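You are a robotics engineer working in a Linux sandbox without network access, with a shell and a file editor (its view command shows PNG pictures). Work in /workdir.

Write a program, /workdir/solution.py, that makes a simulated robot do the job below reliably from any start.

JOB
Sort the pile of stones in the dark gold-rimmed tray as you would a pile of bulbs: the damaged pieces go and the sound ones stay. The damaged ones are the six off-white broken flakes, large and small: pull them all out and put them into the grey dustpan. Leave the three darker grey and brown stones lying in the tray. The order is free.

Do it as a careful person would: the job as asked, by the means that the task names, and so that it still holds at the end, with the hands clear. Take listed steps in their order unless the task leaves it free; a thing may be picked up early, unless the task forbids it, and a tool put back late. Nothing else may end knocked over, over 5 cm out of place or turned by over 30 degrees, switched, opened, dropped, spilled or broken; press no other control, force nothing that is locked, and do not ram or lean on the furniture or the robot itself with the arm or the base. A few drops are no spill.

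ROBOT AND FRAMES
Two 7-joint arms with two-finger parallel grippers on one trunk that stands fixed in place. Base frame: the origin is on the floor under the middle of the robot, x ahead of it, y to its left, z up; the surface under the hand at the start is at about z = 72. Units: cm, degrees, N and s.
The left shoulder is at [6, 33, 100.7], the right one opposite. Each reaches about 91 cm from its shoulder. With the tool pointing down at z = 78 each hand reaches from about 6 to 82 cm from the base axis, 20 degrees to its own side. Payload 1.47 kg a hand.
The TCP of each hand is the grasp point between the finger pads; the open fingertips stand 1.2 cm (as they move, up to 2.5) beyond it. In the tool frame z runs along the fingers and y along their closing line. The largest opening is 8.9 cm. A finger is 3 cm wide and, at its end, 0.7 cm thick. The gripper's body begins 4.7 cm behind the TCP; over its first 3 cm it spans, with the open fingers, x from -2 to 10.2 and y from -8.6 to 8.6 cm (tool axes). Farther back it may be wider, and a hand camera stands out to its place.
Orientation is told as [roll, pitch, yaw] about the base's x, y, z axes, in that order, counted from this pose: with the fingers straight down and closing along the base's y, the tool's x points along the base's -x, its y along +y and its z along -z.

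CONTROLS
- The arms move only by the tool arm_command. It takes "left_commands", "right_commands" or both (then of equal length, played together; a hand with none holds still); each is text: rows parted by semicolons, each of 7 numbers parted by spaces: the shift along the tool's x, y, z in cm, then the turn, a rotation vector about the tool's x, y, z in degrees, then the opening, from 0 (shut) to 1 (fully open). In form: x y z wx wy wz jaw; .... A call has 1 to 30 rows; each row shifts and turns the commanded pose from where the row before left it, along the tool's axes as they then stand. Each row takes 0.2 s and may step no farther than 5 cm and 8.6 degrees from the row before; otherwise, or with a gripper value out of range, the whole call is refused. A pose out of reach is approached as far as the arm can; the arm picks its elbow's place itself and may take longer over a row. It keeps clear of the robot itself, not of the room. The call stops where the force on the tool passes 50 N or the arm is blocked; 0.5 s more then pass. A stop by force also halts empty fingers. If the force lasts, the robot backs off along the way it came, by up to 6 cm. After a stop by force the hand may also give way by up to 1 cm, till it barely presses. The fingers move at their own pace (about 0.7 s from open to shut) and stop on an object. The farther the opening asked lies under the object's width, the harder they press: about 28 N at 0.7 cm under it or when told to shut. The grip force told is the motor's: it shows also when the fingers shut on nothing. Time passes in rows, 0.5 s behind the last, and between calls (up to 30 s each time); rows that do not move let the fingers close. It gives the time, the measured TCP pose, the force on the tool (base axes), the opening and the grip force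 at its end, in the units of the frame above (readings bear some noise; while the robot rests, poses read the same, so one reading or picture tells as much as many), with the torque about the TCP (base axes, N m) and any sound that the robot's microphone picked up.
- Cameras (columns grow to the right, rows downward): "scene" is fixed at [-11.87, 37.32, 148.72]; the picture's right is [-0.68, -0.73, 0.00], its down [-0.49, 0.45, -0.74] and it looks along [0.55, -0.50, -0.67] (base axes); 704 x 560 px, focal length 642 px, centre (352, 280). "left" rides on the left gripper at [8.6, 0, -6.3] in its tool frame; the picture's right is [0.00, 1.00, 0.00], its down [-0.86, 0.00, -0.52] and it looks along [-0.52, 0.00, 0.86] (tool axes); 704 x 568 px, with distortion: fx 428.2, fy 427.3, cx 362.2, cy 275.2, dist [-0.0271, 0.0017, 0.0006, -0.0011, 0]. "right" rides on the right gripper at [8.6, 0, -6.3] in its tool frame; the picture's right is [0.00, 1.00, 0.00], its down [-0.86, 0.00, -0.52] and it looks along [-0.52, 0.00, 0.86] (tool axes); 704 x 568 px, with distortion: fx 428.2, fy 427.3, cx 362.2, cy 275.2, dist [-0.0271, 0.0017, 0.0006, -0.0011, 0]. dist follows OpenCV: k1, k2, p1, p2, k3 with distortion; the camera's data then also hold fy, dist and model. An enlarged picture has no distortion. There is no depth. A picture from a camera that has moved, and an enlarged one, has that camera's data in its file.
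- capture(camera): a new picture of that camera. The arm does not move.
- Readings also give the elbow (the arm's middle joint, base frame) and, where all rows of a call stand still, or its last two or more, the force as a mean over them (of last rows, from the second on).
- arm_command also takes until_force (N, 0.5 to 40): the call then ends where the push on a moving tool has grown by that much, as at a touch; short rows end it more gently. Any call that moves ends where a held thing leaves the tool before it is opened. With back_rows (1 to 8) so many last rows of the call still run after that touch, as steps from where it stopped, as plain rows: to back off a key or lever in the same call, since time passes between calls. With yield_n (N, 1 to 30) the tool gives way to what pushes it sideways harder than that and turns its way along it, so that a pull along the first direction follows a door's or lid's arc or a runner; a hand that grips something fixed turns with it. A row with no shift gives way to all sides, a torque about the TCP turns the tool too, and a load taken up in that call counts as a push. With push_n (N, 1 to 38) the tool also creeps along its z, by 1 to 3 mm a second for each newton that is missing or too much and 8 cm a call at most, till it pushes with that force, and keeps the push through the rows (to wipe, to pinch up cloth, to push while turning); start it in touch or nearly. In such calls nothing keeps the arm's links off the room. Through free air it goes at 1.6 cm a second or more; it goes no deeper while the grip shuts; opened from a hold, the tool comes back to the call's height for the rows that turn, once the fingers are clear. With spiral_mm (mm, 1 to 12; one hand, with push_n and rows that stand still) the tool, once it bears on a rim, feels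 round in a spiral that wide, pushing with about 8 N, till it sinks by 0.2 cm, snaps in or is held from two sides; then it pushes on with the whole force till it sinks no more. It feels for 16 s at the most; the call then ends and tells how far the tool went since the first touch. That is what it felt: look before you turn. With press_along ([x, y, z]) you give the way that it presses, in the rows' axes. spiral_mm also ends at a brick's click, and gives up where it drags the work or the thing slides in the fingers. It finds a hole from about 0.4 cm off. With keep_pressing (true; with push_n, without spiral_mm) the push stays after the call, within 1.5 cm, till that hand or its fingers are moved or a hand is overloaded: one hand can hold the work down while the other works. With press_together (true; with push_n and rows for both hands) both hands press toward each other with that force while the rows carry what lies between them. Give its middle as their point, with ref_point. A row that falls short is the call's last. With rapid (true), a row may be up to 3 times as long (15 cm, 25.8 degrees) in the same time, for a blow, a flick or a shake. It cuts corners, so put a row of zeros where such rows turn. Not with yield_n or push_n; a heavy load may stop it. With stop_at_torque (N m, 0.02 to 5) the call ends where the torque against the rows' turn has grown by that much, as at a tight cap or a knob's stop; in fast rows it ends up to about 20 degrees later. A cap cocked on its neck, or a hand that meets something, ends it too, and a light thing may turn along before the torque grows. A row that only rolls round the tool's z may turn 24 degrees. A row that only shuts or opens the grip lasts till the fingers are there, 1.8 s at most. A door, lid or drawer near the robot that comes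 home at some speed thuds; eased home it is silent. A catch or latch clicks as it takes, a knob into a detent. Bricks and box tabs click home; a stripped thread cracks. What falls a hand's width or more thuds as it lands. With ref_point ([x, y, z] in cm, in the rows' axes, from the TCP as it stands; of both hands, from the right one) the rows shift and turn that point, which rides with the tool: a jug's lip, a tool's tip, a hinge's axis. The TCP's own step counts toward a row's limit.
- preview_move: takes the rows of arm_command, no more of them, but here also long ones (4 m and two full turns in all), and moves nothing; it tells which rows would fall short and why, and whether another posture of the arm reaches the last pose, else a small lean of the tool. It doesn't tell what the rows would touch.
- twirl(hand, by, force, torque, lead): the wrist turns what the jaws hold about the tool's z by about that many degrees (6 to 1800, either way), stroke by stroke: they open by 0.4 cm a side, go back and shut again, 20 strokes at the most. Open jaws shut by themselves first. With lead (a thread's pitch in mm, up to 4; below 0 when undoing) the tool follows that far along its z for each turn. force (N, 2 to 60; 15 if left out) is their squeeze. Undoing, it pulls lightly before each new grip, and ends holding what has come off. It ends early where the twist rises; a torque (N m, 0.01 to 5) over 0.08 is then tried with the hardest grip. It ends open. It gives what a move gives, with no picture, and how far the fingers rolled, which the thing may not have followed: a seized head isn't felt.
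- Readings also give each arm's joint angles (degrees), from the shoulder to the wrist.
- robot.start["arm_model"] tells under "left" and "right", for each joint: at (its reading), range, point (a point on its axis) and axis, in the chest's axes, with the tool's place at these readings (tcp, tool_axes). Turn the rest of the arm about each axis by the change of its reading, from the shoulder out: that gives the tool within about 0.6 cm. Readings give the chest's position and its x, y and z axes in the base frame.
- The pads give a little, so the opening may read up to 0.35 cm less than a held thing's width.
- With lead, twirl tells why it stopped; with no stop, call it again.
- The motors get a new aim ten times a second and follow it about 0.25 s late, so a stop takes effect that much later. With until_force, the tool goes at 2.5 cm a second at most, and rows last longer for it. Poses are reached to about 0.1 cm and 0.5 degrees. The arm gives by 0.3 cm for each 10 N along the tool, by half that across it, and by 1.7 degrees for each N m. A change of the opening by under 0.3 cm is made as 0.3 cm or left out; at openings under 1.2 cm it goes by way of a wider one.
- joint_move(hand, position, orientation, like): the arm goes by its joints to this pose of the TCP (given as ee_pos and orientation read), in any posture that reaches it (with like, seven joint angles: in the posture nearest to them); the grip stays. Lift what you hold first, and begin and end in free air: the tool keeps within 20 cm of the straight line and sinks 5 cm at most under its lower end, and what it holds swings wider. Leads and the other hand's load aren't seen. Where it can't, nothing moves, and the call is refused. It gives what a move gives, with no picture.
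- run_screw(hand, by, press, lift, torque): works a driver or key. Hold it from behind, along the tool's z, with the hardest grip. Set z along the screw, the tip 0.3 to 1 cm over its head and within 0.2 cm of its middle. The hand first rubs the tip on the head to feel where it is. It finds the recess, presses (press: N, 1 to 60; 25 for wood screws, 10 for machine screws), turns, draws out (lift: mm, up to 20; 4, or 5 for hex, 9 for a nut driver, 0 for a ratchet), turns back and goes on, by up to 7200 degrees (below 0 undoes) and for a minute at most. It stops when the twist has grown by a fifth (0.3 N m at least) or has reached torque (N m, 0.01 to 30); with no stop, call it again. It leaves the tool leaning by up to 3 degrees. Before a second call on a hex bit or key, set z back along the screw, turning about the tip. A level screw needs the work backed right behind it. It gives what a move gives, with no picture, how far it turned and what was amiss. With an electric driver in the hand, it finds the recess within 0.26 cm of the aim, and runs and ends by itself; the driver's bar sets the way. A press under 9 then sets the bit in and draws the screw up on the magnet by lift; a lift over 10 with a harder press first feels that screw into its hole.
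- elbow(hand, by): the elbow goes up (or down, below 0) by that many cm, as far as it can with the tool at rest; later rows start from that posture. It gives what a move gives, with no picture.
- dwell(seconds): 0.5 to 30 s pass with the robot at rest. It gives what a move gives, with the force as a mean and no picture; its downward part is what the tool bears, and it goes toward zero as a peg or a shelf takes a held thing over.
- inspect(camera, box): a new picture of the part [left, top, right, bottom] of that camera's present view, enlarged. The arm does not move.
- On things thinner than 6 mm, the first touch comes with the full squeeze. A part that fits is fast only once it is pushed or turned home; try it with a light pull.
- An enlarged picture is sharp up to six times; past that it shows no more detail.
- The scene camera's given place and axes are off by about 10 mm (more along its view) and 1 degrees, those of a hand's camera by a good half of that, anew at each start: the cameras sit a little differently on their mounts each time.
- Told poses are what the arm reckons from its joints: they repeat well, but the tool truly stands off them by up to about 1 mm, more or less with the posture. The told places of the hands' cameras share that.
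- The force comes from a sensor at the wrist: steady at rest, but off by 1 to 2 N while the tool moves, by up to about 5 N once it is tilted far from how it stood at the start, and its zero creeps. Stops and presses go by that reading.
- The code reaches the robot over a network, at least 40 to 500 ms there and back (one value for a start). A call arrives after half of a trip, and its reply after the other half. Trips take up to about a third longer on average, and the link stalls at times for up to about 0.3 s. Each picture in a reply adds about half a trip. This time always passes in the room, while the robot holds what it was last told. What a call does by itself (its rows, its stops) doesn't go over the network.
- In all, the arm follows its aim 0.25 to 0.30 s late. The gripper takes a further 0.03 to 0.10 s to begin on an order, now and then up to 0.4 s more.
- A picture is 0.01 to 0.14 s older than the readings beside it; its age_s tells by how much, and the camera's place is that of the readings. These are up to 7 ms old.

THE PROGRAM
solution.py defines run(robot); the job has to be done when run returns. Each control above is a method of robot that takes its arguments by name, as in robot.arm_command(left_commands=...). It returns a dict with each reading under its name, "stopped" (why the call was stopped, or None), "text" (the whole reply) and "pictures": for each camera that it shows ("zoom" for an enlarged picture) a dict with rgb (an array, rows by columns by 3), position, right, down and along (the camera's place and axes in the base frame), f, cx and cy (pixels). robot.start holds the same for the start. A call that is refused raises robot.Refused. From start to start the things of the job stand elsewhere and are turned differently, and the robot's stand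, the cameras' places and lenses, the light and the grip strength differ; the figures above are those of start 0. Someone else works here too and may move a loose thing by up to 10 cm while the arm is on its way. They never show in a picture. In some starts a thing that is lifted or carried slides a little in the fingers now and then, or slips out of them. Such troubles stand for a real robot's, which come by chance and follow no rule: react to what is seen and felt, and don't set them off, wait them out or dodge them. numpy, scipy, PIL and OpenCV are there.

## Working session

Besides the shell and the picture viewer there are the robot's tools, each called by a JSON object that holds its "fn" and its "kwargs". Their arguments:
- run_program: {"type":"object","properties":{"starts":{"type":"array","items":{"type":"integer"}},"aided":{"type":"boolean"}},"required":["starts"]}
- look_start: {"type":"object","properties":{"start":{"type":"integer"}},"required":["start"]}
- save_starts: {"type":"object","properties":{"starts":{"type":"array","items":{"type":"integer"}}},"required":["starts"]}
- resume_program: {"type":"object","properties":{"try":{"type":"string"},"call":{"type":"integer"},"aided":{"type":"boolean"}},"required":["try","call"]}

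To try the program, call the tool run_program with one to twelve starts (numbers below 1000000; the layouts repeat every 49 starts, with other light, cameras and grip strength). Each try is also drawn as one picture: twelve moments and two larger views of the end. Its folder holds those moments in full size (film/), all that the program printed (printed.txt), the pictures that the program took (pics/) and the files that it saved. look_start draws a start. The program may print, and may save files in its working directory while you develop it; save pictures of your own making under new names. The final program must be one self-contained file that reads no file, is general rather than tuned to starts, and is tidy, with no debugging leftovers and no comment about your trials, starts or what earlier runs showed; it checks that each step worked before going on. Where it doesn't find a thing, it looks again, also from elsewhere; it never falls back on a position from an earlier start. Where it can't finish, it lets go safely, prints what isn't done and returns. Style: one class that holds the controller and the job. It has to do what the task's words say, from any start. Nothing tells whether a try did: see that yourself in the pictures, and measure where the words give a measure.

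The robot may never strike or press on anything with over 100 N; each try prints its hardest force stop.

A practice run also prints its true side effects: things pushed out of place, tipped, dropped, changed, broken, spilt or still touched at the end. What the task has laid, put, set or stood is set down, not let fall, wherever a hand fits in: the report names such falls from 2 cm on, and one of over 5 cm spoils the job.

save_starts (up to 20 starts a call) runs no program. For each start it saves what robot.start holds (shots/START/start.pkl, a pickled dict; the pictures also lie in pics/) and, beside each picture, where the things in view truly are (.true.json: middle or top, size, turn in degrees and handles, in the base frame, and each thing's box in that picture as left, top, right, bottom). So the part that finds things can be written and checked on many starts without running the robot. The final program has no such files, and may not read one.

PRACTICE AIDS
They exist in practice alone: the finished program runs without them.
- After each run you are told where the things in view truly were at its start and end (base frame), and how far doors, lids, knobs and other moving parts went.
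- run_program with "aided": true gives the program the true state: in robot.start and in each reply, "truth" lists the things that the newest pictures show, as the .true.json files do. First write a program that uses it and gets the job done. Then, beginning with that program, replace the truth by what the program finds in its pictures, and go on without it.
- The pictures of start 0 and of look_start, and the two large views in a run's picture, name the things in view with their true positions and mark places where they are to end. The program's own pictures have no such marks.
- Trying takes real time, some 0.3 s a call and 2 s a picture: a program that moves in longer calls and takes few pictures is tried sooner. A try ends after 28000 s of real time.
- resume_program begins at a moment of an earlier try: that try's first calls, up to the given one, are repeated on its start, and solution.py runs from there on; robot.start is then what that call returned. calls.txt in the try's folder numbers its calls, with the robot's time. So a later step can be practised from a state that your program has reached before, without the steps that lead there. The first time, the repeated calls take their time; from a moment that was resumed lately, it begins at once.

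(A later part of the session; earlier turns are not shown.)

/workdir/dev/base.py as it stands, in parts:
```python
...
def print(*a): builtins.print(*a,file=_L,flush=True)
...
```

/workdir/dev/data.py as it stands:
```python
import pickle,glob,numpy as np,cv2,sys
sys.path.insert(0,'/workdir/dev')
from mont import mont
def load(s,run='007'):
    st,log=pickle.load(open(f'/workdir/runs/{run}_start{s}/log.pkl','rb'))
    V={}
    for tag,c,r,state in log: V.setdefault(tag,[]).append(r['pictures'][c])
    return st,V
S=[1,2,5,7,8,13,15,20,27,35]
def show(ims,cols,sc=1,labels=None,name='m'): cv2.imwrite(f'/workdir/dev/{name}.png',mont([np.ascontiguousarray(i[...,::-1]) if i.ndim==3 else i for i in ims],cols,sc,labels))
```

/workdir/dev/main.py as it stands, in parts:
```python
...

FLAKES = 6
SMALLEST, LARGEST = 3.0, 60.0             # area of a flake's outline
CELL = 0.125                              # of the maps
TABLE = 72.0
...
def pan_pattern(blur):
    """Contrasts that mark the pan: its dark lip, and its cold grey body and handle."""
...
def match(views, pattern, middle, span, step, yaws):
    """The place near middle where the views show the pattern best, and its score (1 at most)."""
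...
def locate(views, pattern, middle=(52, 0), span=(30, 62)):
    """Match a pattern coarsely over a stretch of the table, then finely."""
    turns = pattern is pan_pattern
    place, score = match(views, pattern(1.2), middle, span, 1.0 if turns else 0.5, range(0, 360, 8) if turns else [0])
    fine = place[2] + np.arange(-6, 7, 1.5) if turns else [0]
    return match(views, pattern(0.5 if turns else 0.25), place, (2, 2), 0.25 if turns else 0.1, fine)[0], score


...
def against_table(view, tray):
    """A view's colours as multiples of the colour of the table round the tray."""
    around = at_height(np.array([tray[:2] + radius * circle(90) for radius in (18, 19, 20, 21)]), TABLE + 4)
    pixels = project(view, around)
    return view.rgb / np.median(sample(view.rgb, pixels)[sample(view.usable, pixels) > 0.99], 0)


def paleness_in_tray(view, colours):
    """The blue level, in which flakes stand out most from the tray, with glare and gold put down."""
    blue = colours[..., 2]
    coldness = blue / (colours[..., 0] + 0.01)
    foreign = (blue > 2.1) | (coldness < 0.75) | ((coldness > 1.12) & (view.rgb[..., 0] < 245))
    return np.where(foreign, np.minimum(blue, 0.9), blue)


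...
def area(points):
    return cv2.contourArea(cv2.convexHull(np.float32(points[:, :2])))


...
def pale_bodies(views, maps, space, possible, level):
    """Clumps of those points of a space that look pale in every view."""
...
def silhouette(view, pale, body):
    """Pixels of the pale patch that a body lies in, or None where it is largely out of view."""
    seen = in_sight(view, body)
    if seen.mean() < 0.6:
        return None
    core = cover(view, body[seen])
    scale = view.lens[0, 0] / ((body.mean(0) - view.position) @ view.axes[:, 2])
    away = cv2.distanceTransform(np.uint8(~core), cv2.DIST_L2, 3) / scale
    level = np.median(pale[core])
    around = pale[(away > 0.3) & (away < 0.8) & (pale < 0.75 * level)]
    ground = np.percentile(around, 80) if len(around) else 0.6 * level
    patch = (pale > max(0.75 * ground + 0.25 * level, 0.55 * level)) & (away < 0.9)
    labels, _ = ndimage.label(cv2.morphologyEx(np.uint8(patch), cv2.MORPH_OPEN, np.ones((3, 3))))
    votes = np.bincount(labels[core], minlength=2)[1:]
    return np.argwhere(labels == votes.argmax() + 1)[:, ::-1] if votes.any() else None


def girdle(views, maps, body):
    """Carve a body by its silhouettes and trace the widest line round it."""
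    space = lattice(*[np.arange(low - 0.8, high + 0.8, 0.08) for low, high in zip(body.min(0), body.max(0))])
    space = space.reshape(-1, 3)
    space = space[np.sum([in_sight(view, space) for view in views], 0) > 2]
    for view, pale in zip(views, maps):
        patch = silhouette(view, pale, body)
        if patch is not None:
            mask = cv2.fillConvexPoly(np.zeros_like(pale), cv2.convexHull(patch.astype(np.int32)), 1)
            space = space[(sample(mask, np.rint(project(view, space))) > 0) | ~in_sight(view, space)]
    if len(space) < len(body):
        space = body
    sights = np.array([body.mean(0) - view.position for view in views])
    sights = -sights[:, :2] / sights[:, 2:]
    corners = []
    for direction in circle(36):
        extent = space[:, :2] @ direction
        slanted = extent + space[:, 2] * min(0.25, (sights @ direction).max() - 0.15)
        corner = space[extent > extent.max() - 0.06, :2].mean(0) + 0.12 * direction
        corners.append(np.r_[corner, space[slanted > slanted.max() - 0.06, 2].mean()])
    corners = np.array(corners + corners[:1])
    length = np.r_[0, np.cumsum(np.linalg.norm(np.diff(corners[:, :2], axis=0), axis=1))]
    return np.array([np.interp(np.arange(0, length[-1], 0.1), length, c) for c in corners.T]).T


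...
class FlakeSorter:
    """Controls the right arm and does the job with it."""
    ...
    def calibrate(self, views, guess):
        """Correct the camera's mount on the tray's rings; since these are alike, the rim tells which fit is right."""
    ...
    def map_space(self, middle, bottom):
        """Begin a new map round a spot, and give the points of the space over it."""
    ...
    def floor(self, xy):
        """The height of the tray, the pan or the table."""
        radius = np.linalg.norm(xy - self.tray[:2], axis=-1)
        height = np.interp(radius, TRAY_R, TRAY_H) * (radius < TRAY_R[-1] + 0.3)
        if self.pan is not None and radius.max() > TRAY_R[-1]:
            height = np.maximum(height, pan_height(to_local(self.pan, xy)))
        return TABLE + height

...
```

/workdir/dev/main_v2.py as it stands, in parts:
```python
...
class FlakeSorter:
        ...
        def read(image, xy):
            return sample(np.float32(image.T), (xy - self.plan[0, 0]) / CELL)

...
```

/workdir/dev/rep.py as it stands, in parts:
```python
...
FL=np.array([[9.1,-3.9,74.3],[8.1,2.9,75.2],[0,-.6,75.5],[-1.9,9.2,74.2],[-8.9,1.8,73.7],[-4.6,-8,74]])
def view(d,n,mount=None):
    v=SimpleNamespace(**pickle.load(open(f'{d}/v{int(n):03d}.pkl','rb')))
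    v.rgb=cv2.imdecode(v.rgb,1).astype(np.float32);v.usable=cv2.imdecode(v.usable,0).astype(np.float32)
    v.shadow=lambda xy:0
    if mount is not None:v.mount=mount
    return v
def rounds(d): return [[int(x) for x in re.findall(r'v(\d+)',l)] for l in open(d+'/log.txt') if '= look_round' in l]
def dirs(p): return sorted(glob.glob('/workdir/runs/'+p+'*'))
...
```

View /workdir/dev/m.png

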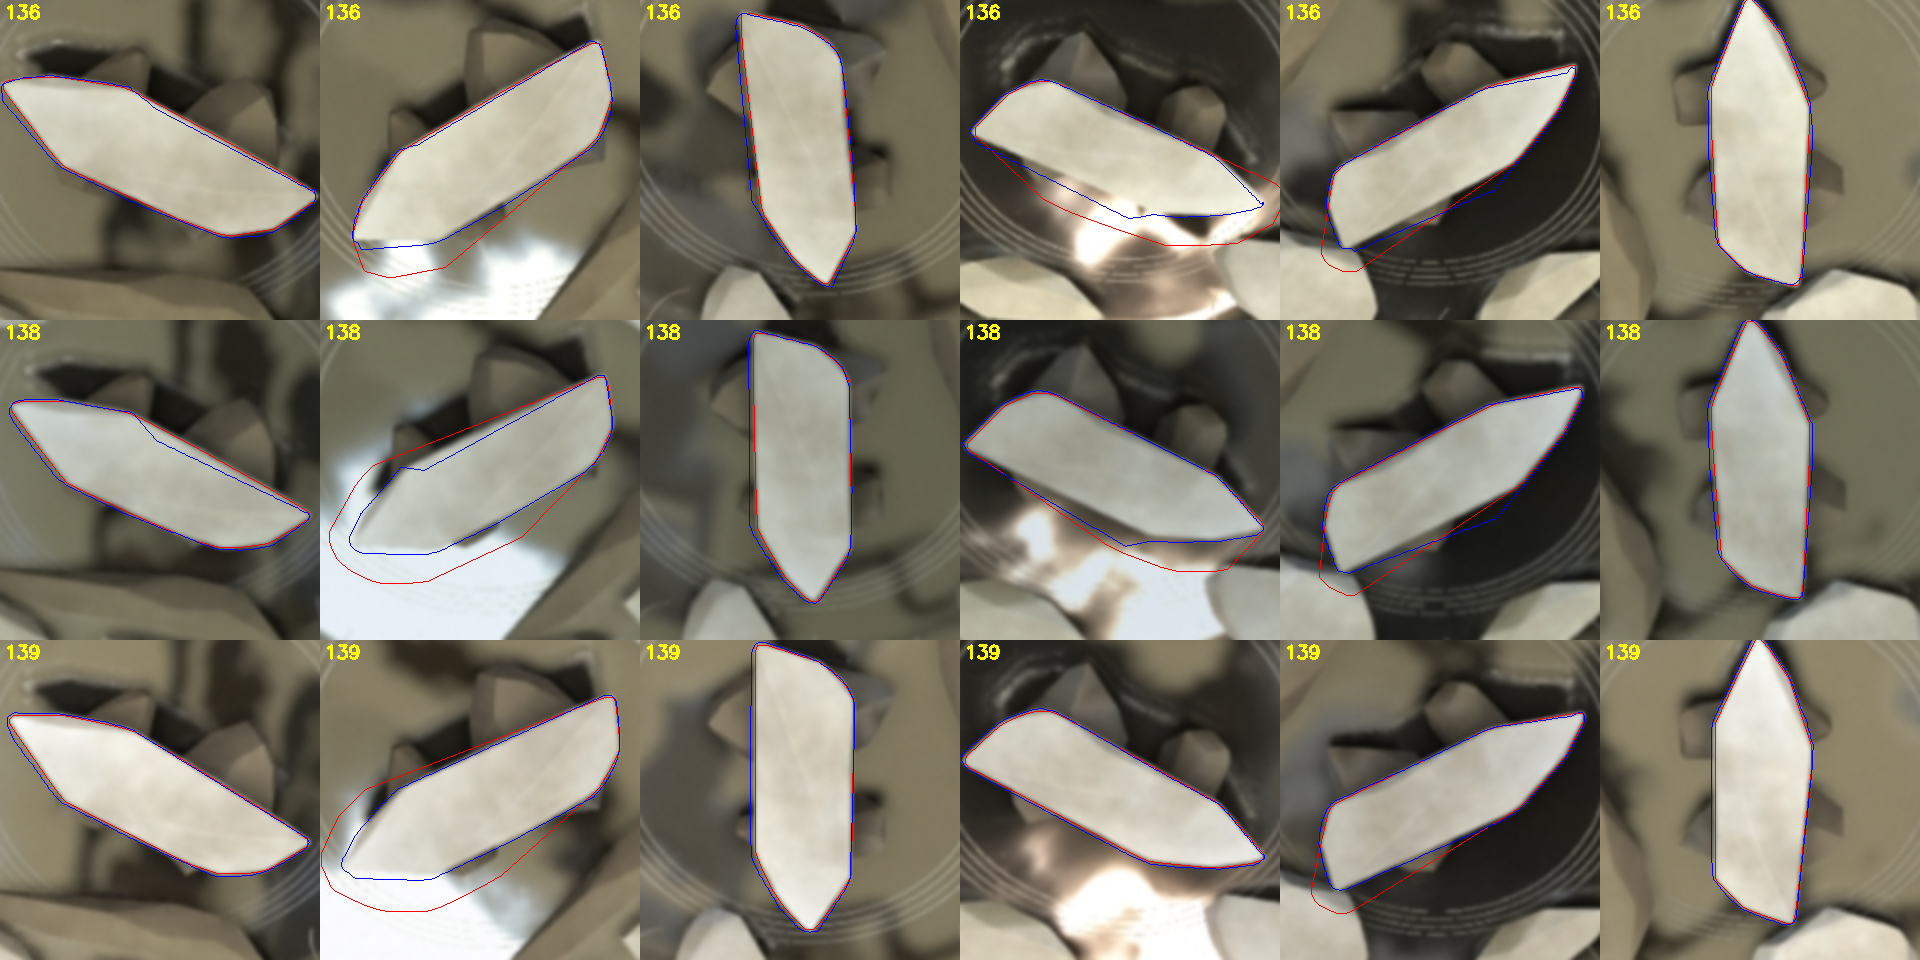

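```bash
cd /workdir/dev; python - <<'E'
s=open('main.py').read()
def rep(a,b):
    global s
    assert s.count(a)==1,(s.count(a),a)
    s=s.replace(a,b)
rep('''"""Pixels of the pale patch that a body lies in, or None where it is largely out of view."""''','''"""Mask of the pale patch that a body lies in, or None where it is largely out of view."""''')
rep('''    return np.argwhere(labels == votes.argmax() + 1)[:, ::-1] if votes.any() else None
''','''    if not votes.any():
        return None
    hull = cv2.convexHull(cv2.findNonZero(np.uint8(labels == votes.argmax() + 1)))
    return cv2.fillConvexPoly(np.zeros_like(pale), hull, 1) * (pale > DARK * level)
''')
rep('''        patch = silhouette(view, pale, body)
        if patch is not None:
            mask = cv2.fillConvexPoly(np.zeros_like(pale), cv2.convexHull(patch.astype(np.int32)), 1)
''','''        mask = silhouette(view, pale, body)
        if mask is not None:
''')
rep("FLAKES = 6\n","FLAKES = 6\nDARK = 0.35\n")
open('main.py','w').write(s)
E
cat > t24.py <<'E'
from rep import *
R={}
for d in sum([dirs(p) for p in sys.argv[2:]],[]):
    J=M.FlakeSorter(SimpleNamespace(start=None));tv=[view(d,n,J.mount) for n in rounds(d)[0]]
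    J.tray=tr=J.calibrate(tv,M.locate(tv,M.tray_pattern,(47,13),(10,10))[0])[0]
    space=J.map_space(tr,M.TRAY_FLOOR);inside=np.linalg.norm(J.plan-tr[:2],axis=-1)<15.4
    maps=[M.paleness_in_tray(v,M.against_table(v,tr)) for v in tv]
    B=M.pale_bodies(tv,maps,space,inside[...,None]&(space[...,2]>J.floor(J.plan)[...,None]),1.08)
    for dark in (0,.25,.35,.45,.55):
        M.DARK=dark
        for b in B:
            f=M.girdle(tv,maps,b)-np.r_[tr[:2],0];e=np.linalg.norm(FL[:,:2]-f.mean(0)[:2],axis=1)
            if e.min()<1:R[d[-3:],dark,e.argmin()]=f
pickle.dump(R,open(sys.argv[1],'wb'))
E
cat > t25.py <<'E'
from rep import *
R={**pickle.load(open('ga.pkl','rb')),**pickle.load(open('gb.pkl','rb'))}
for n in range(6):
    for dark in sorted({k[1] for k in R}):
        K=[k for k in R if k[1:]==(dark,n)];F=[R[k] for k in K];c=np.median([f.mean(0) for f in F],0);ang=np.arange(0,360,30)
        A=lambda f:np.degrees(np.arctan2(*(f-c)[:,1::-1].T))
        Z=np.array([np.interp(ang,A(f),f[:,2],period=360) for f in F]);r=np.array([np.interp(ang,A(f),np.hypot(*(f-c)[:,:2].T),period=360) for f in F])
        e=Z-np.median(Z,0);er=r-np.median(r,0)
        print(n,'%.2f'%dark,len(F),np.median(Z,0)-73,'sd %.3f max %.2f(%s) min %.2f | area %.1f r sd %.3f min %.2f'%(e.std(),e.max(),K[e.max(1).argmax()][0],e.min(),np.median([M.area(f) for f in F]),er.std(),er.min()))
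E
time (python t24.py ga.pkl 018 020_start12 &  python t24.py gb.pkl 020_start13 021; wait); python t25.py
```

```text
0 0.00 20 [1.26 1.45 1.56 2.   1.96 1.84 1.75 1.63 1.36 1.33 1.21 0.99] sd 0.069 max 0.42(125) min -0.14 | area 8.1 r sd 0.051 min -0.27
0 0.25 20 [1.26 1.45 1.56 2.   1.96 1.84 1.75 1.63 1.36 1.33 1.21 0.99] sd 0.069 max 0.42(125) min -0.14 | area 8.1 r sd 0.051 min -0.27
0 0.35 20 [1.26 1.45 1.56 2.   1.96 1.84 1.75 1.63 1.36 1.33 1.21 0.99] sd 0.069 max 0.42(125) min -0.14 | area 8.1 r sd 0.051 min -0.27
0 0.45 20 [1.26 1.45 1.56 2.   1.96 1.84 1.75 1.63 1.36 1.33 1.21 0.99] sd 0.069 max 0.42(125) min -0.14 | area 8.1 r sd 0.051 min -0.27
0 0.55 20 [1.26 1.45 1.56 2.01 1.95 1.83 1.75 1.63 1.36 1.33 1.22 0.98] sd 0.068 max 0.43(125) min -0.13 | area 8.1 r sd 0.051 min -0.27
1 0.00 20 [1.86 1.79 1.68 1.99 2.18 2.17 2.2  2.22 2.25 2.1  2.07 1.92] sd 0.085 max 0.41(125) min -0.15 | area 8.2 r sd 0.069 min -0.45
1 0.25 20 [1.86 1.79 1.68 1.99 2.18 2.17 2.2  2.22 2.25 2.1  2.07 1.92] sd 0.085 max 0.41(125) min -0.15 | area 8.2 r sd 0.069 min -0.45
1 0.35 20 [1.86 1.79 1.68 1.99 2.18 2.17 2.2  2.22 2.25 2.1  2.07 1.92] sd 0.085 max 0.41(125) min -0.15 | area 8.2 r sd 0.069 min -0.45
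1 0.45 20 [1.86 1.79 1.68 1.99 2.18 2.17 2.2  2.22 2.25 2.1  2.07 1.92] sd 0.085 max 0.41(125) min -0.15 | area 8.2 r sd 0.069 min -0.45
1 0.55 20 [1.86 1.79 1.68 1.99 2.18 2.17 2.2  2.22 2.25 2.1  2.07 1.92] sd 0.086 max 0.41(125) min -0.15 | area 8.2 r sd 0.069 min -0.45
2 0.00 20 [2.56 2.47 2.23 2.6  2.61 2.57 2.54 2.48 2.27 2.22 2.64 2.62] sd 0.134 max 0.93(138) min -0.21 | area 31.0 r sd 0.037 min -0.12
2 0.25 20 [2.56 2.47 2.23 2.6  2.6  2.56 2.53 2.47 2.28 2.22 2.64 2.62] sd 0.146 max 1.00(138) min -0.21 | area 31.0 r sd 0.037 min -0.12
2 0.35 20 [2.56 2.46 2.23 2.6  2.6  2.55 2.52 2.47 2.28 2.22 2.64 2.62] sd 0.141 max 1.03(138) min -0.21 | area 31.0 r sd 0.037 min -0.12
2 0.45 20 [2.56 2.47 2.23 2.6  2.59 2.54 2.51 2.46 2.28 2.22 2.64 2.61] sd 0.136 max 1.03(138) min -0.18 | area 31.0 r sd 0.036 min -0.12
2 0.55 20 [2.55 2.47 2.23 2.6  2.56 2.52 2.49 2.44 2.27 2.22 2.64 2.61] sd 0.067 max 0.28(136) min -0.17 | area 30.8 r sd 0.035 min -0.12
3 0.00 20 [0.82 1.33 1.4  1.62 1.52 1.26 0.68 0.86 0.92 0.7  1.11 0.91] sd 0.076 max 0.35(135) min -0.26 | area 32.2 r sd 0.056 min -0.24
3 0.25 20 [0.82 1.33 1.4  1.62 1.52 1.26 0.68 0.86 0.92 0.7  1.11 0.91] sd 0.076 max 0.35(135) min -0.26 | area 32.2 r sd 0.054 min -0.24
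3 0.35 20 [0.82 1.33 1.4  1.62 1.52 1.26 0.68 0.86 0.92 0.7  1.11 0.91] sd 0.076 max 0.35(135) min -0.26 | area 32.2 r sd 0.054 min -0.24
3 0.45 20 [0.82 1.33 1.4  1.62 1.52 1.26 0.67 0.86 0.91 0.69 1.13 0.91] sd 0.074 max 0.35(135) min -0.23 | area 32.2 r sd 0.053 min -0.24
3 0.55 20 [0.83 1.34 1.4  1.62 1.52 1.26 0.65 0.85 0.9  0.7  1.18 0.94] sd 0.075 max 0.34(135) min -0.25 | area 32.1 r sd 0.052 min -0.23
4 0.00 20 [0.71 0.74 0.81 0.85 1.07 1.04 0.99 0.85 0.53 0.94 0.87 0.7 ] sd 0.077 max 0.27(135) min -0.27 | area 16.5 r sd 0.054 min -0.21
4 0.25 20 [0.71 0.74 0.81 0.85 1.07 1.04 0.99 0.85 0.53 0.94 0.87 0.7 ] sd 0.077 max 0.27(135) min -0.27 | area 16.5 r sd 0.054 min -0.21
4 0.35 20 [0.71 0.74 0.81 0.85 1.07 1.04 0.99 0.85 0.53 0.94 0.87 0.71] sd 0.076 max 0.26(135) min -0.27 | area 16.5 r sd 0.054 min -0.21
4 0.45 20 [0.71 0.75 0.81 0.85 1.07 1.04 0.99 0.85 0.53 0.94 0.87 0.72] sd 0.077 max 0.26(135) min -0.27 | area 16.5 r sd 0.054 min -0.21
4 0.55 20 [0.71 0.76 0.82 0.85 1.07 1.04 0.98 0.86 0.52 0.94 0.88 0.72] sd 0.074 max 0.26(135) min -0.28 | area 16.5 r sd 0.054 min -0.20
5 0.00 20 [1.28 1.09 0.7  0.62 1.2  1.52 1.66 1.59 1.23 0.81 0.89 1.24] sd 0.091 max 0.42(130) min -0.24 | area 13.8 r sd 0.057 min -0.27
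5 0.25 20 [1.28 1.09 0.7  0.62 1.2  1.52 1.66 1.59 1.23 0.81 0.89 1.24] sd 0.091 max 0.42(130) min -0.24 | area 13.8 r sd 0.057 min -0.27
5 0.35 20 [1.28 1.09 0.7  0.62 1.2  1.52 1.65 1.59 1.23 0.81 0.89 1.24] sd 0.091 max 0.42(130) min -0.24 | area 13.8 r sd 0.057 min -0.27
5 0.45 20 [1.28 1.09 0.7  0.62 1.2  1.51 1.64 1.59 1.23 0.81 0.89 1.24] sd 0.090 max 0.42(130) min -0.24 | area 13.8 r sd 0.057 min -0.27
5 0.55 20 [1.29 1.09 0.7  0.6  1.2  1.5  1.64 1.58 1.24 0.81 0.89 1.24] sd 0.092 max 0.42(130) min -0.24 | area 13.8 r sd 0.057 min -0.27
real	5m33.710s
user	10m53.562s
sys	0m5.326s
```

```bash
cd /workdir/dev; sed -i 's/for dark in (0,.25,.35,.45,.55)/for dark in (.6,.68)/' t24.py; (python t24.py ga.pkl 018 020_start12 &  python t24.py gb.pkl 020_start13 021; wait); python t25.py; cat t20.py
```

```text
0 0.60 20 [1.27 1.45 1.56 2.02 1.95 1.83 1.74 1.62 1.36 1.33 1.24 0.98] sd 0.068 max 0.43(125) min -0.16 | area 8.0 r sd 0.051 min -0.27
0 0.68 20 [1.27 1.41 1.57 2.04 1.96 1.86 1.76 1.61 1.36 1.3  1.23 0.99] sd 0.070 max 0.43(125) min -0.14 | area 7.9 r sd 0.055 min -0.32
1 0.60 20 [1.86 1.79 1.68 1.99 2.18 2.17 2.2  2.22 2.25 2.1  2.07 1.92] sd 0.085 max 0.42(125) min -0.15 | area 8.2 r sd 0.069 min -0.45
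1 0.68 20 [1.85 1.79 1.68 1.99 2.19 2.19 2.21 2.22 2.27 2.1  2.05 1.91] sd 0.084 max 0.38(125) min -0.16 | area 8.1 r sd 0.070 min -0.47
2 0.60 20 [2.56 2.46 2.24 2.6  2.56 2.51 2.48 2.43 2.27 2.22 2.64 2.62] sd 0.067 max 0.21(136) min -0.19 | area 30.6 r sd 0.036 min -0.12
2 0.68 20 [2.52 2.44 2.26 2.61 2.55 2.51 2.48 2.44 2.27 2.2  2.64 2.59] sd 0.063 max 0.22(136) min -0.15 | area 30.1 r sd 0.032 min -0.14
3 0.60 20 [0.87 1.33 1.42 1.62 1.52 1.25 0.66 0.85 0.91 0.68 1.18 0.95] sd 0.078 max 0.31(128) min -0.26 | area 32.0 r sd 0.052 min -0.22
3 0.68 20 [0.99 1.3  1.39 1.62 1.5  1.2  0.68 0.83 0.9  0.67 1.2  0.97] sd 0.071 max 0.30(135) min -0.27 | area 31.5 r sd 0.053 min -0.24
4 0.60 20 [0.74 0.76 0.83 0.84 1.05 1.04 1.   0.89 0.51 0.94 0.9  0.73] sd 0.072 max 0.20(128) min -0.29 | area 16.4 r sd 0.052 min -0.20
4 0.68 20 [0.79 0.81 0.85 0.82 1.03 1.03 1.01 0.99 0.52 0.95 0.9  0.77] sd 0.073 max 0.28(135) min -0.30 | area 16.1 r sd 0.048 min -0.18
5 0.60 20 [1.29 1.13 0.7  0.6  1.18 1.48 1.63 1.58 1.24 0.79 0.86 1.24] sd 0.089 max 0.42(117) min -0.21 | area 13.8 r sd 0.058 min -0.26
5 0.68 20 [1.3  1.12 0.71 0.59 1.17 1.48 1.64 1.58 1.26 0.78 0.81 1.27] sd 0.089 max 0.40(137) min -0.21 | area 13.5 r sd 0.060 min -0.23
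from rep import *
ims=[];lab=[];mp=[]
import inspect
exec(inspect.getsource(M.lies_on_table).replace("    return foreign","    n=sum(still_shows(view, flake) for view in views)\n    if n>1:print('  (%.0f,%.0f) d%.2f n%d'%(*middle[:2],foreign,n),end='')\n    return foreign"),vars(M))
for d,sel in [(d,a.split(':')[1:]) for a in sys.argv[1:] for d in dirs(a.split(':')[0])]:
    txt=open(d+'/log.txt').read()
    for m in re.finditer(r'\n *survey_table \[(.*?)\](?:.|\n)*?= look_round (.*)',txt):
        spot=np.array(m[1].split(),float);r=[int(x) for x in re.findall(r'v(\d+)',m[2])]
        if sel and not any(int(x.split('-')[0])<=r[0]<=int(x.split('-')[1]) for x in sel):continue
        tv=[view(d,n) for n in r];J=M.FlakeSorter(SimpleNamespace(start=None));J.pan=tv[0].pan;J.tray=tv[0].tray;J.look_round=lambda *a:tv
        t=time.time();ins=J.survey_table(spot);t=time.time()-t
        sc=12;sp=np.arange(-15.5,15.5,1/sc);xy=M.lattice(sp,sp)+spot[:2]
        im=np.uint8(np.median([M.sample(v.rgb,M.project(v,M.at_height(xy,72.8))) for v in tv],0))
        g=lambda p:np.rint((p[...,:2]-xy[0,0])*sc).astype(np.int32)[...,::-1].copy()
        for f in J.flakes:cv2.polylines(im,[g(f)],1,(255,0,0))
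        for f in ins:cv2.polylines(im,[g(M.to_base(J.pan,f))],1,(0,0,255))
        ims.append(im);lab.append(d[-3:]+' %d'%r[0])
        if hasattr(J,'maps'):mp.append(np.uint8(np.stack([J.maps[2]*80,J.maps[2]*80,np.maximum(J.maps[2]*80,150*(1-tv[2].usable))],-1)))
        print('  <',lab[-1],len(ins))
show(ims,5,1,lab)
```

```bash
cd /workdir/dev; python - <<'E'
s=open('main.py').read()
if 'DARK' in s:
    s=s.replace("DARK = 0.35\n","").replace("(pale > DARK * level)","(pale > 0.6 * level)")
open('main.py','w').write(s)
E
grep -n "0.6 \* level" main.py; timeout 550 python t20.py 021
```

```text
385:    ground = np.percentile(around, 80) if len(around) else 0.6 * level
392:    return cv2.fillConvexPoly(np.zeros_like(pale), hull, 1) * (pale > 0.6 * level)
  < 132 185 6
  < 133 238 6
  < 134 88 3
  < 134 220 6
  < 135 195 6
  < 136 101 3
  < 136 259 6
  < 138 225 6
  < 139 217 6
```

View /workdir/dev/m.png

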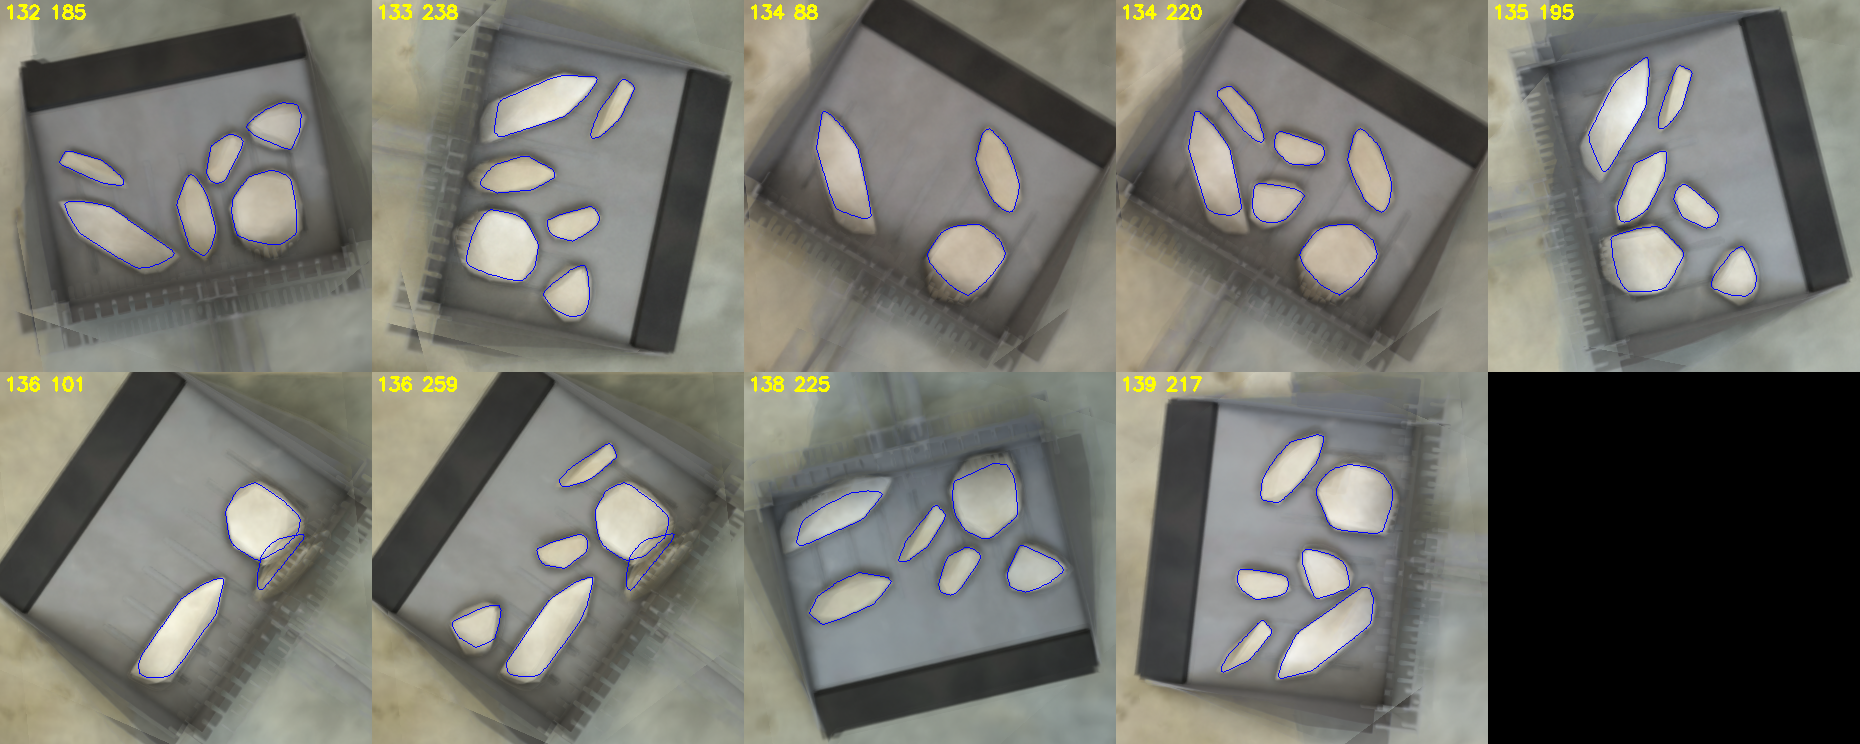

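```bash
cd /workdir; for r in 018_start116:3 020_start131:3 021_start134:3 021_start136:4; do d=${r%:*}; k=${r#*:}; echo == $d; awk -v k=$k '/^ *pick /{n++} n==k' runs/$d/log.txt | awk '/survey_pan/{exit} {print}' | grep 'move \[\|= plan_grip' | sed 's/  */ /g; s/move \[[^]]*\]//' | cut -c1-200 | tail -n +1 | sed '2,4d'; done; grep -h -i -m3 'left the\|leaves\|slip' runs/021_start134/calls.txt | cut -c1-300
```

```text
== 018_start116
 = plan_grip {score=0.49 level=[ 36.07 9.83 73.84 -90. 0.07 0. ] opening=4.01 width=3.11} cpu 0.0
 #73  step=0.50 until_force=4.00 -> True [ 36.38 9.77 78.05 -90.1 0.06 -0. ] F [0.1, 0.0, 0.0] gap 4.03 0.1 t 155.2 
 #74  step=0.20 until_force=2.00 -> False [ 36.24 9.79 75.75 -90.11 0.06 0.01] F [0.3, 0.1, 1.0] gap 4.03 0.1 t 159.0 : the force on the tool changed by as much as
 #75  3.36 -> True [ 36.29 9.76 75.97 -90.11 0.06 0.01] F [-0.2, 0.3, 0.1] gap 3.33 0.0 t 160.5 
 #76  step=0.20 until_force=2.00 -> False [ 36.19 9.8 75.79 -90.11 0.07 0. ] F [-0.2, 0.4, 0.6] gap 3.33 0.3 t 162.2 the force on the tool changed by as much as 
 #77  2.81 -> True [ 36.2 9.79 75.81 -90.11 0.07 0. ] F [0.0, 0.2, 0.3] gap 2.97 4.6 t 164.0 
 #78  0 -> True [ 36.21 9.8 75.83 -90.11 0.07 0. ] F [-0.4, 0.0, 2.7] gap 2.91 18.4 t 165.5 
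 #79  step=0.50 -> True [ 36.29 9.81 77.25 -90.11 0.07 0. ] F [-0.1, 0.2, -0.3] gap 2.83 16.6 t 167.4 
 #80  step=1 -> True [ 36.35 9.86 82.11 -90.11 0.07 0. ] F [-0.1, 0.4, -0.4] gap 2.63 19.2 t 169.6 
 #82  step=2.50 -> True [ 45.34 -39.46 81.83 -315.71 -0.05 0.04] F [-0.3, 0.1, 0.1] gap 2.63 18.9 t 177.6 
 #84  step=0.30 until_force=2.00 -> False [ 45.34 -39.42 80.96 -315.71 -0.05 0.04] F [-0.2, 0.3, 0.1] gap 0.03 3.3 t 179.1 the held thing left the tool; the commanded 
== 020_start131
 = plan_grip {score=0.39 level=[ 41.23 14.45 73.79 -90. 0.07 0. ] opening=3.94 width=3.04} cpu 0.0
 #72  3.29 -> True [ 41.41 14.42 75.94 -89.71 0.07 0. ] F [0.3, 0.1, -0.3] gap 3.25 0.0 t 148.9 
 #73  step=0.20 until_force=2.00 -> False [ 41.36 14.45 75.72 -89.71 0.06 0.01] F [0.3, -0.1, -0.1] gap 3.25 0.1 t 150.4 the force on the tool changed by as much as 
 #74  2.35 -> True [ 41.4 14.47 75.76 -90.21 0.06 0.01] F [0.1, -0.3, 2.3] gap 2.93 16.2 t 151.8 
 #75  2.03 -> True [ 41.4 14.47 75.76 -89.71 0.06 0.01] F [0.0, -0.5, 2.4] gap 2.93 27.0 t 153.0 
 #76  step=0.50 -> True [ 41.45 14.39 77.1 -89.71 0.06 0.01] F [0.2, 0.0, -0.4] gap 2.93 26.8 t 154.9 
 #77  step=1 -> True [ 41.46 14.45 82.04 -89.71 0.06 0.01] F [0.4, 0.0, -0.6] gap 2.93 26.9 t 157.0 
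 #78  step=2.50 -> False [ 48.02 0.35 82.01 -123.21 0.04 -0.02] F [0.2, -0.1, -0.2] gap 0.0 20.2 t 159.2 the held thing left the tool; the commanded 
== 021_start134
 = plan_grip {score=0.42 level=[ 35.97 9.63 73.78 -82.5 0.07 0. ] opening=3.95 width=3.05} cpu 0.0
 #74  3.30 -> True [ 36.16 9.6 75.96 -82.49 0.06 0. ] F [-0.2, 0.1, 0.1] gap 3.33 0.0 t 163.7 
 #75  step=0.20 until_force=2.00 -> False [ 36.13 9.64 75.75 -82.49 0.06 0. ] F [-0.1, 0.0, 0.5] gap 3.33 0.1 t 165.5 the force on the tool changed by as much as 
 #76  2.43 -> True [ 36.09 9.61 75.85 -82.58 0.06 -0. ] F [0.3, -0.3, 2.9] gap 2.92 15.3 t 167.1 
 #77  2.02 -> True [ 36.09 9.62 75.85 -82.58 0.06 -0. ] F [0.6, 0.0, 2.9] gap 2.92 27.2 t 168.4 
 #78  step=0.50 -> True [ 36.23 9.6 77.34 -82.58 0.06 -0. ] F [0.2, 0.2, -0.2] gap 2.89 27.2 t 170.5 
 #79  step=1 -> True [ 36.18 9.64 82.02 -82.48 0.06 -0. ] F [0.0, -0.3, -0.1] gap 2.89 26.3 t 172.8 
 #80  step=2.50 -> False [ 46.22 -25.93 81.89 -196.58 -0.03 -0.05] F [0.4, 0.0, 0.0] gap 0.0 22.4 t 177.0 : the held thing left the tool; the commanded
== 021_start136
 = plan_grip {score=0.45 level=[ 35.95 14.71 73.8 -90. 0.07 0. ] opening=4.02 width=3.12} cpu 0.0
 #86  3.37 -> True [ 36.06 14.64 75.8 -90.3 0.06 -0. ] F [-0.2, 0.2, 0.1] gap 3.36 0.1 t 171.2 
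 #87  step=0.20 until_force=2.00 -> False [ 36.14 14.67 75.68 -89.8 0.07 -0. ] F [-0.4, 0.1, -0.1] gap 3.36 0.1 t 172.6 the force on the tool changed by as much as 
 #88  2.46 -> True [ 36.15 14.67 75.72 -89.8 0.07 -0. ] F [-0.3, 0.2, 1.0] gap 2.92 10.6 t 174.0 
 #89  2.02 -> True [ 36.13 14.68 75.77 -89.8 0.07 0. ] F [-0.7, 0.1, 0.5] gap 2.92 24.3 t 175.2 
 #90  step=0.50 -> True [ 36.28 14.68 77.24 -89.81 0.07 0. ] F [-0.2, 0.3, -0.3] gap 2.71 14.4 t 177.0 
 #91  step=1 -> True [ 36.22 14.68 81.98 -89.81 0.07 0. ] F [-0.3, 0.1, -0.4] gap 2.71 25.2 t 179.1 
 #92  step=2.50 -> False [ 42.33 -26.05 82.06 -69.29 0.06 0.02] F [-0.5, 0.4, 0.1] gap 0.0 20.5 t 183.0 : the held thing left the tool; the commanded
```

```bash
cd /workdir; cat dev/sq.py; cd dev; for r in 020 021; do python sq.py $r 4 | cut -c1-220; done
```

```text
import re,sys,glob,numpy as np
from picks import FL,A
for d in sorted(glob.glob('/workdir/runs/'+sys.argv[1]+'*')):
    out=[];on=0
    for l in open(d+'/log.txt'):
        l=l.strip()
        if m:=re.search(r'flakes \((.*)\) tray \[(.*?)\]',l):tray=A(m[2])[:2]
        if m:=re.match(r'pick mean\[(.*?)\]',l):
            p=A(m[1])[:2];e=np.linalg.norm(FL-p+tray,axis=1);tag=str(e.argmin()) if e.min()<.8 else '?'
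        if m:=re.match(r'pinch \{score=(\S+) level=\[(.*?)\].*width=(.*)\}',l):
            L=A(m[2]);out.append([tag,'%s s%s az%.0f off%.1f w%s:'%(d[-3:],m[1],(L[3]+90)%180,np.linalg.norm(L[:2]-p),m[3])]);on=1
        elif on and (m:=re.match(r'#(\d+) move .*F \[(.*?)\] gap (\S+) (\S+) t \S+ ?(.*)',l)):out[-1].append('%s/%.0f'%(m[3],float(m[4]))+('(F%s)'%m[2].split(',')[2].strip() if float(m[2].split(',')[2])>6 else '')+(' LEFT' if 'left the' in m[5] else ''))
        elif l.startswith('= squeeze'):out[-1].append('|')
        elif l.startswith('= pinch'):
            out[-1].append('MISS' if 'None' in l else '|');on='None' not in l
        elif l.startswith(('let_go','= deliver')):on=0
    for o in out:
        t=' '.join(o)
        if o[0] in sys.argv[2] or 'LEFT' in t or 'MISS' in t:print(t)
4 124 s0.35 az0 off0.4 w3.04: 2.97/17 2.97/28 | 2.79/23 | 2.79/24 2.79/23 2.79/23
4 125 s0.45 az8 off0.1 w3.18: 2.93/10 2.93/27 | 2.93/27 | 2.93/26 2.93/27 2.93/27
4 126 s0.44 az0 off0.4 w3.04: 2.97/18 2.97/23 | 2.71/17 | 2.71/23 2.67/22 2.67/21
? 126 s0.33 az90 off0.4 w2.94: 2.28/1 1.91/14(F6.1) 1.88/23(F11.0) | 1.72/21 1.72/22 3.93/0 MISS
4 127 s0.50 az0 off0.0 w3.04: 2.93/16 2.93/27 | 2.93/28 | 2.93/27 2.93/27 2.93/27
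? 127 s0.31 az82 off1.2 w2.62: 2.17/4 1.92/17(F6.8) 1.92/28(F13.9) | 1.77/27 1.77/27 3.51/0 MISS
4 128 s0.54 az0 off0.0 w3.04: 2.96/16 2.96/27 | 2.96/27 | 2.96/27 2.96/27 2.96/26
4 129 s0.45 az0 off0.1 w3.04: 2.92/22 2.92/28 | 2.92/27 | 2.92/28 2.92/27 2.92/28
? 129 s0.36 az75 off0.4 w3.05: 3.08/22 | 3.08/22 | 0.0/19 LEFT
? 129 s0.37 az60 off0.1 w3.18: 3.04/18 1.96/0 LEFT 1.88/20 | 1.76/28 | 1.76/28 1.8/28 1.8/28
4 130 s0.42 az0 off0.1 w3.04: 2.95/13 2.95/22 | 2.95/22 | 2.95/22 2.95/22 2.95/22
4 131 s0.39 az0 off0.4 w3.04: 2.93/16 2.93/27 | 2.93/27 | 2.93/27 0.0/20 LEFT
4 132 s0.55 az172 off0.0 w3.26: 2.96/7 2.96/23 | 2.96/23 | 2.92/22 2.92/22 2.92/22
4 133 s0.52 az0 off0.4 w2.96: 2.91/16 2.91/27 | 2.91/27 | 2.91/27 2.91/27 2.91/27
4 134 s0.42 az8 off0.0 w3.05: 2.92/15 2.92/27 | 2.89/27 | 2.89/26 0.0/22 LEFT
4 135 s0.53 az0 off0.4 w2.94: 2.92/12 2.92/23 | 2.92/24 | 2.92/23 2.92/23 2.92/23
2 136 s0.47 az172 off0.0 w3.57: 2.92/0 2.23/4 2.08/15 2.08/21 | 1.4/4 4.44/0 MISS
4 136 s0.45 az0 off0.1 w3.12: 2.92/11 2.92/24 | 2.71/14 | 2.71/25 0.0/20 LEFT
2 138 s0.42 az172 off0.0 w3.59: 2.92/0 2.4/8 2.25/17(F6.4) | 2.45/0 4.45/0 MISS
4 138 s0.39 az8 off0.1 w3.10: 2.92/12 2.92/27 | 2.92/27 | 2.92/27 2.92/26 2.92/26
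4 139 s0.37 az8 off0.1 w3.16: 2.93/10 2.93/26 | 2.89/25 | 2.89/25 2.89/26 2.89/25
```

```bash
cd /workdir/dev; cat > t26.py <<'E'
from rep import *
rng=np.random.default_rng(0);S=[];D={2:[],4:[],7:[],10:[]}
for d in dirs('018')+dirs('020')+dirs('021'):
    L=[l.strip() for l in open(d+'/log.txt')]
    for i,l in enumerate(L):
        if l.endswith('look_scene') and L[i+1].startswith('= find_pan'):
            v=view(d,l.split()[0][1:]);pl,sc=M.match([v],M.pan_pattern(1.),v.pan,(5,5),.5,v.pan[2:])
        if l.endswith('look_scene') and L[i-1].startswith('pan_has_moved'):
            v=view(d,l.split()[0][1:])
            f=lambda p:[M.match([v],M.pan_pattern(1.),p,(s,s),.5,p[2:])[1] for s in(.5,11)]+[sc]
            S.append(f(pl))
            if S[-1][0]<.55*sc or S[-1][1]-S[-1][0]>.03:print(d[-3:],l,np.array(S[-1]))
            for k in D:
                a=rng.uniform(0,7);D[k].append(f(pl+(k*np.cos(a),k*np.sin(a),rng.normal()*5)))
S=np.array(S);print(len(S),'ratio',np.percentile(S[:,0]/S[:,2],(0,2,10,50)))
for k in D:
    X=np.array(D[k]);print(k,[(r,round(float(np.mean(X[:,0]<np.maximum(X[:,1]-.1,r*X[:,2]))),2)) for r in (0,.2,.3,.4)])
E
python t26.py
```

```text
116 #83 look_scene [0.46 0.53 0.94]
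116 #144 look_scene [0.46 0.46 0.92]
126 #106 look_scene [0.65 0.76 0.84]
127 #65 look_scene [0.57 0.61 0.9 ]
127 #111 look_scene [0.69 0.74 0.9 ]
129 #99 look_scene [0.65 0.69 0.86]
131 #125 look_scene [0.7  0.74 0.79]
134 #66 look_scene [0.42 0.43 0.84]
134 #124 look_scene [0.52 0.55 0.83]
135 #66 look_scene [0.44 0.44 0.89]
135 #81 look_scene [0.36 0.42 0.89]
135 #98 look_scene [0.55 0.69 0.89]
136 #63 look_scene [0.4  0.44 0.79]
139 #63 look_scene [0.83 0.89 0.85]
139 #80 look_scene [0.8  0.88 0.85]
139 #95 look_scene [0.53 0.62 0.85]
112 ratio [0.41 0.5  0.63 0.93]
2 [(0, 0.66), (0.2, 0.66), (0.3, 0.66), (0.4, 0.66)]
4 [(0, 0.97), (0.2, 0.97), (0.3, 0.97), (0.4, 0.97)]
7 [(0, 1.0), (0.2, 1.0), (0.3, 1.0), (0.4, 1.0)]
10 [(0, 1.0), (0.2, 1.0), (0.3, 1.0), (0.4, 1.0)]
```

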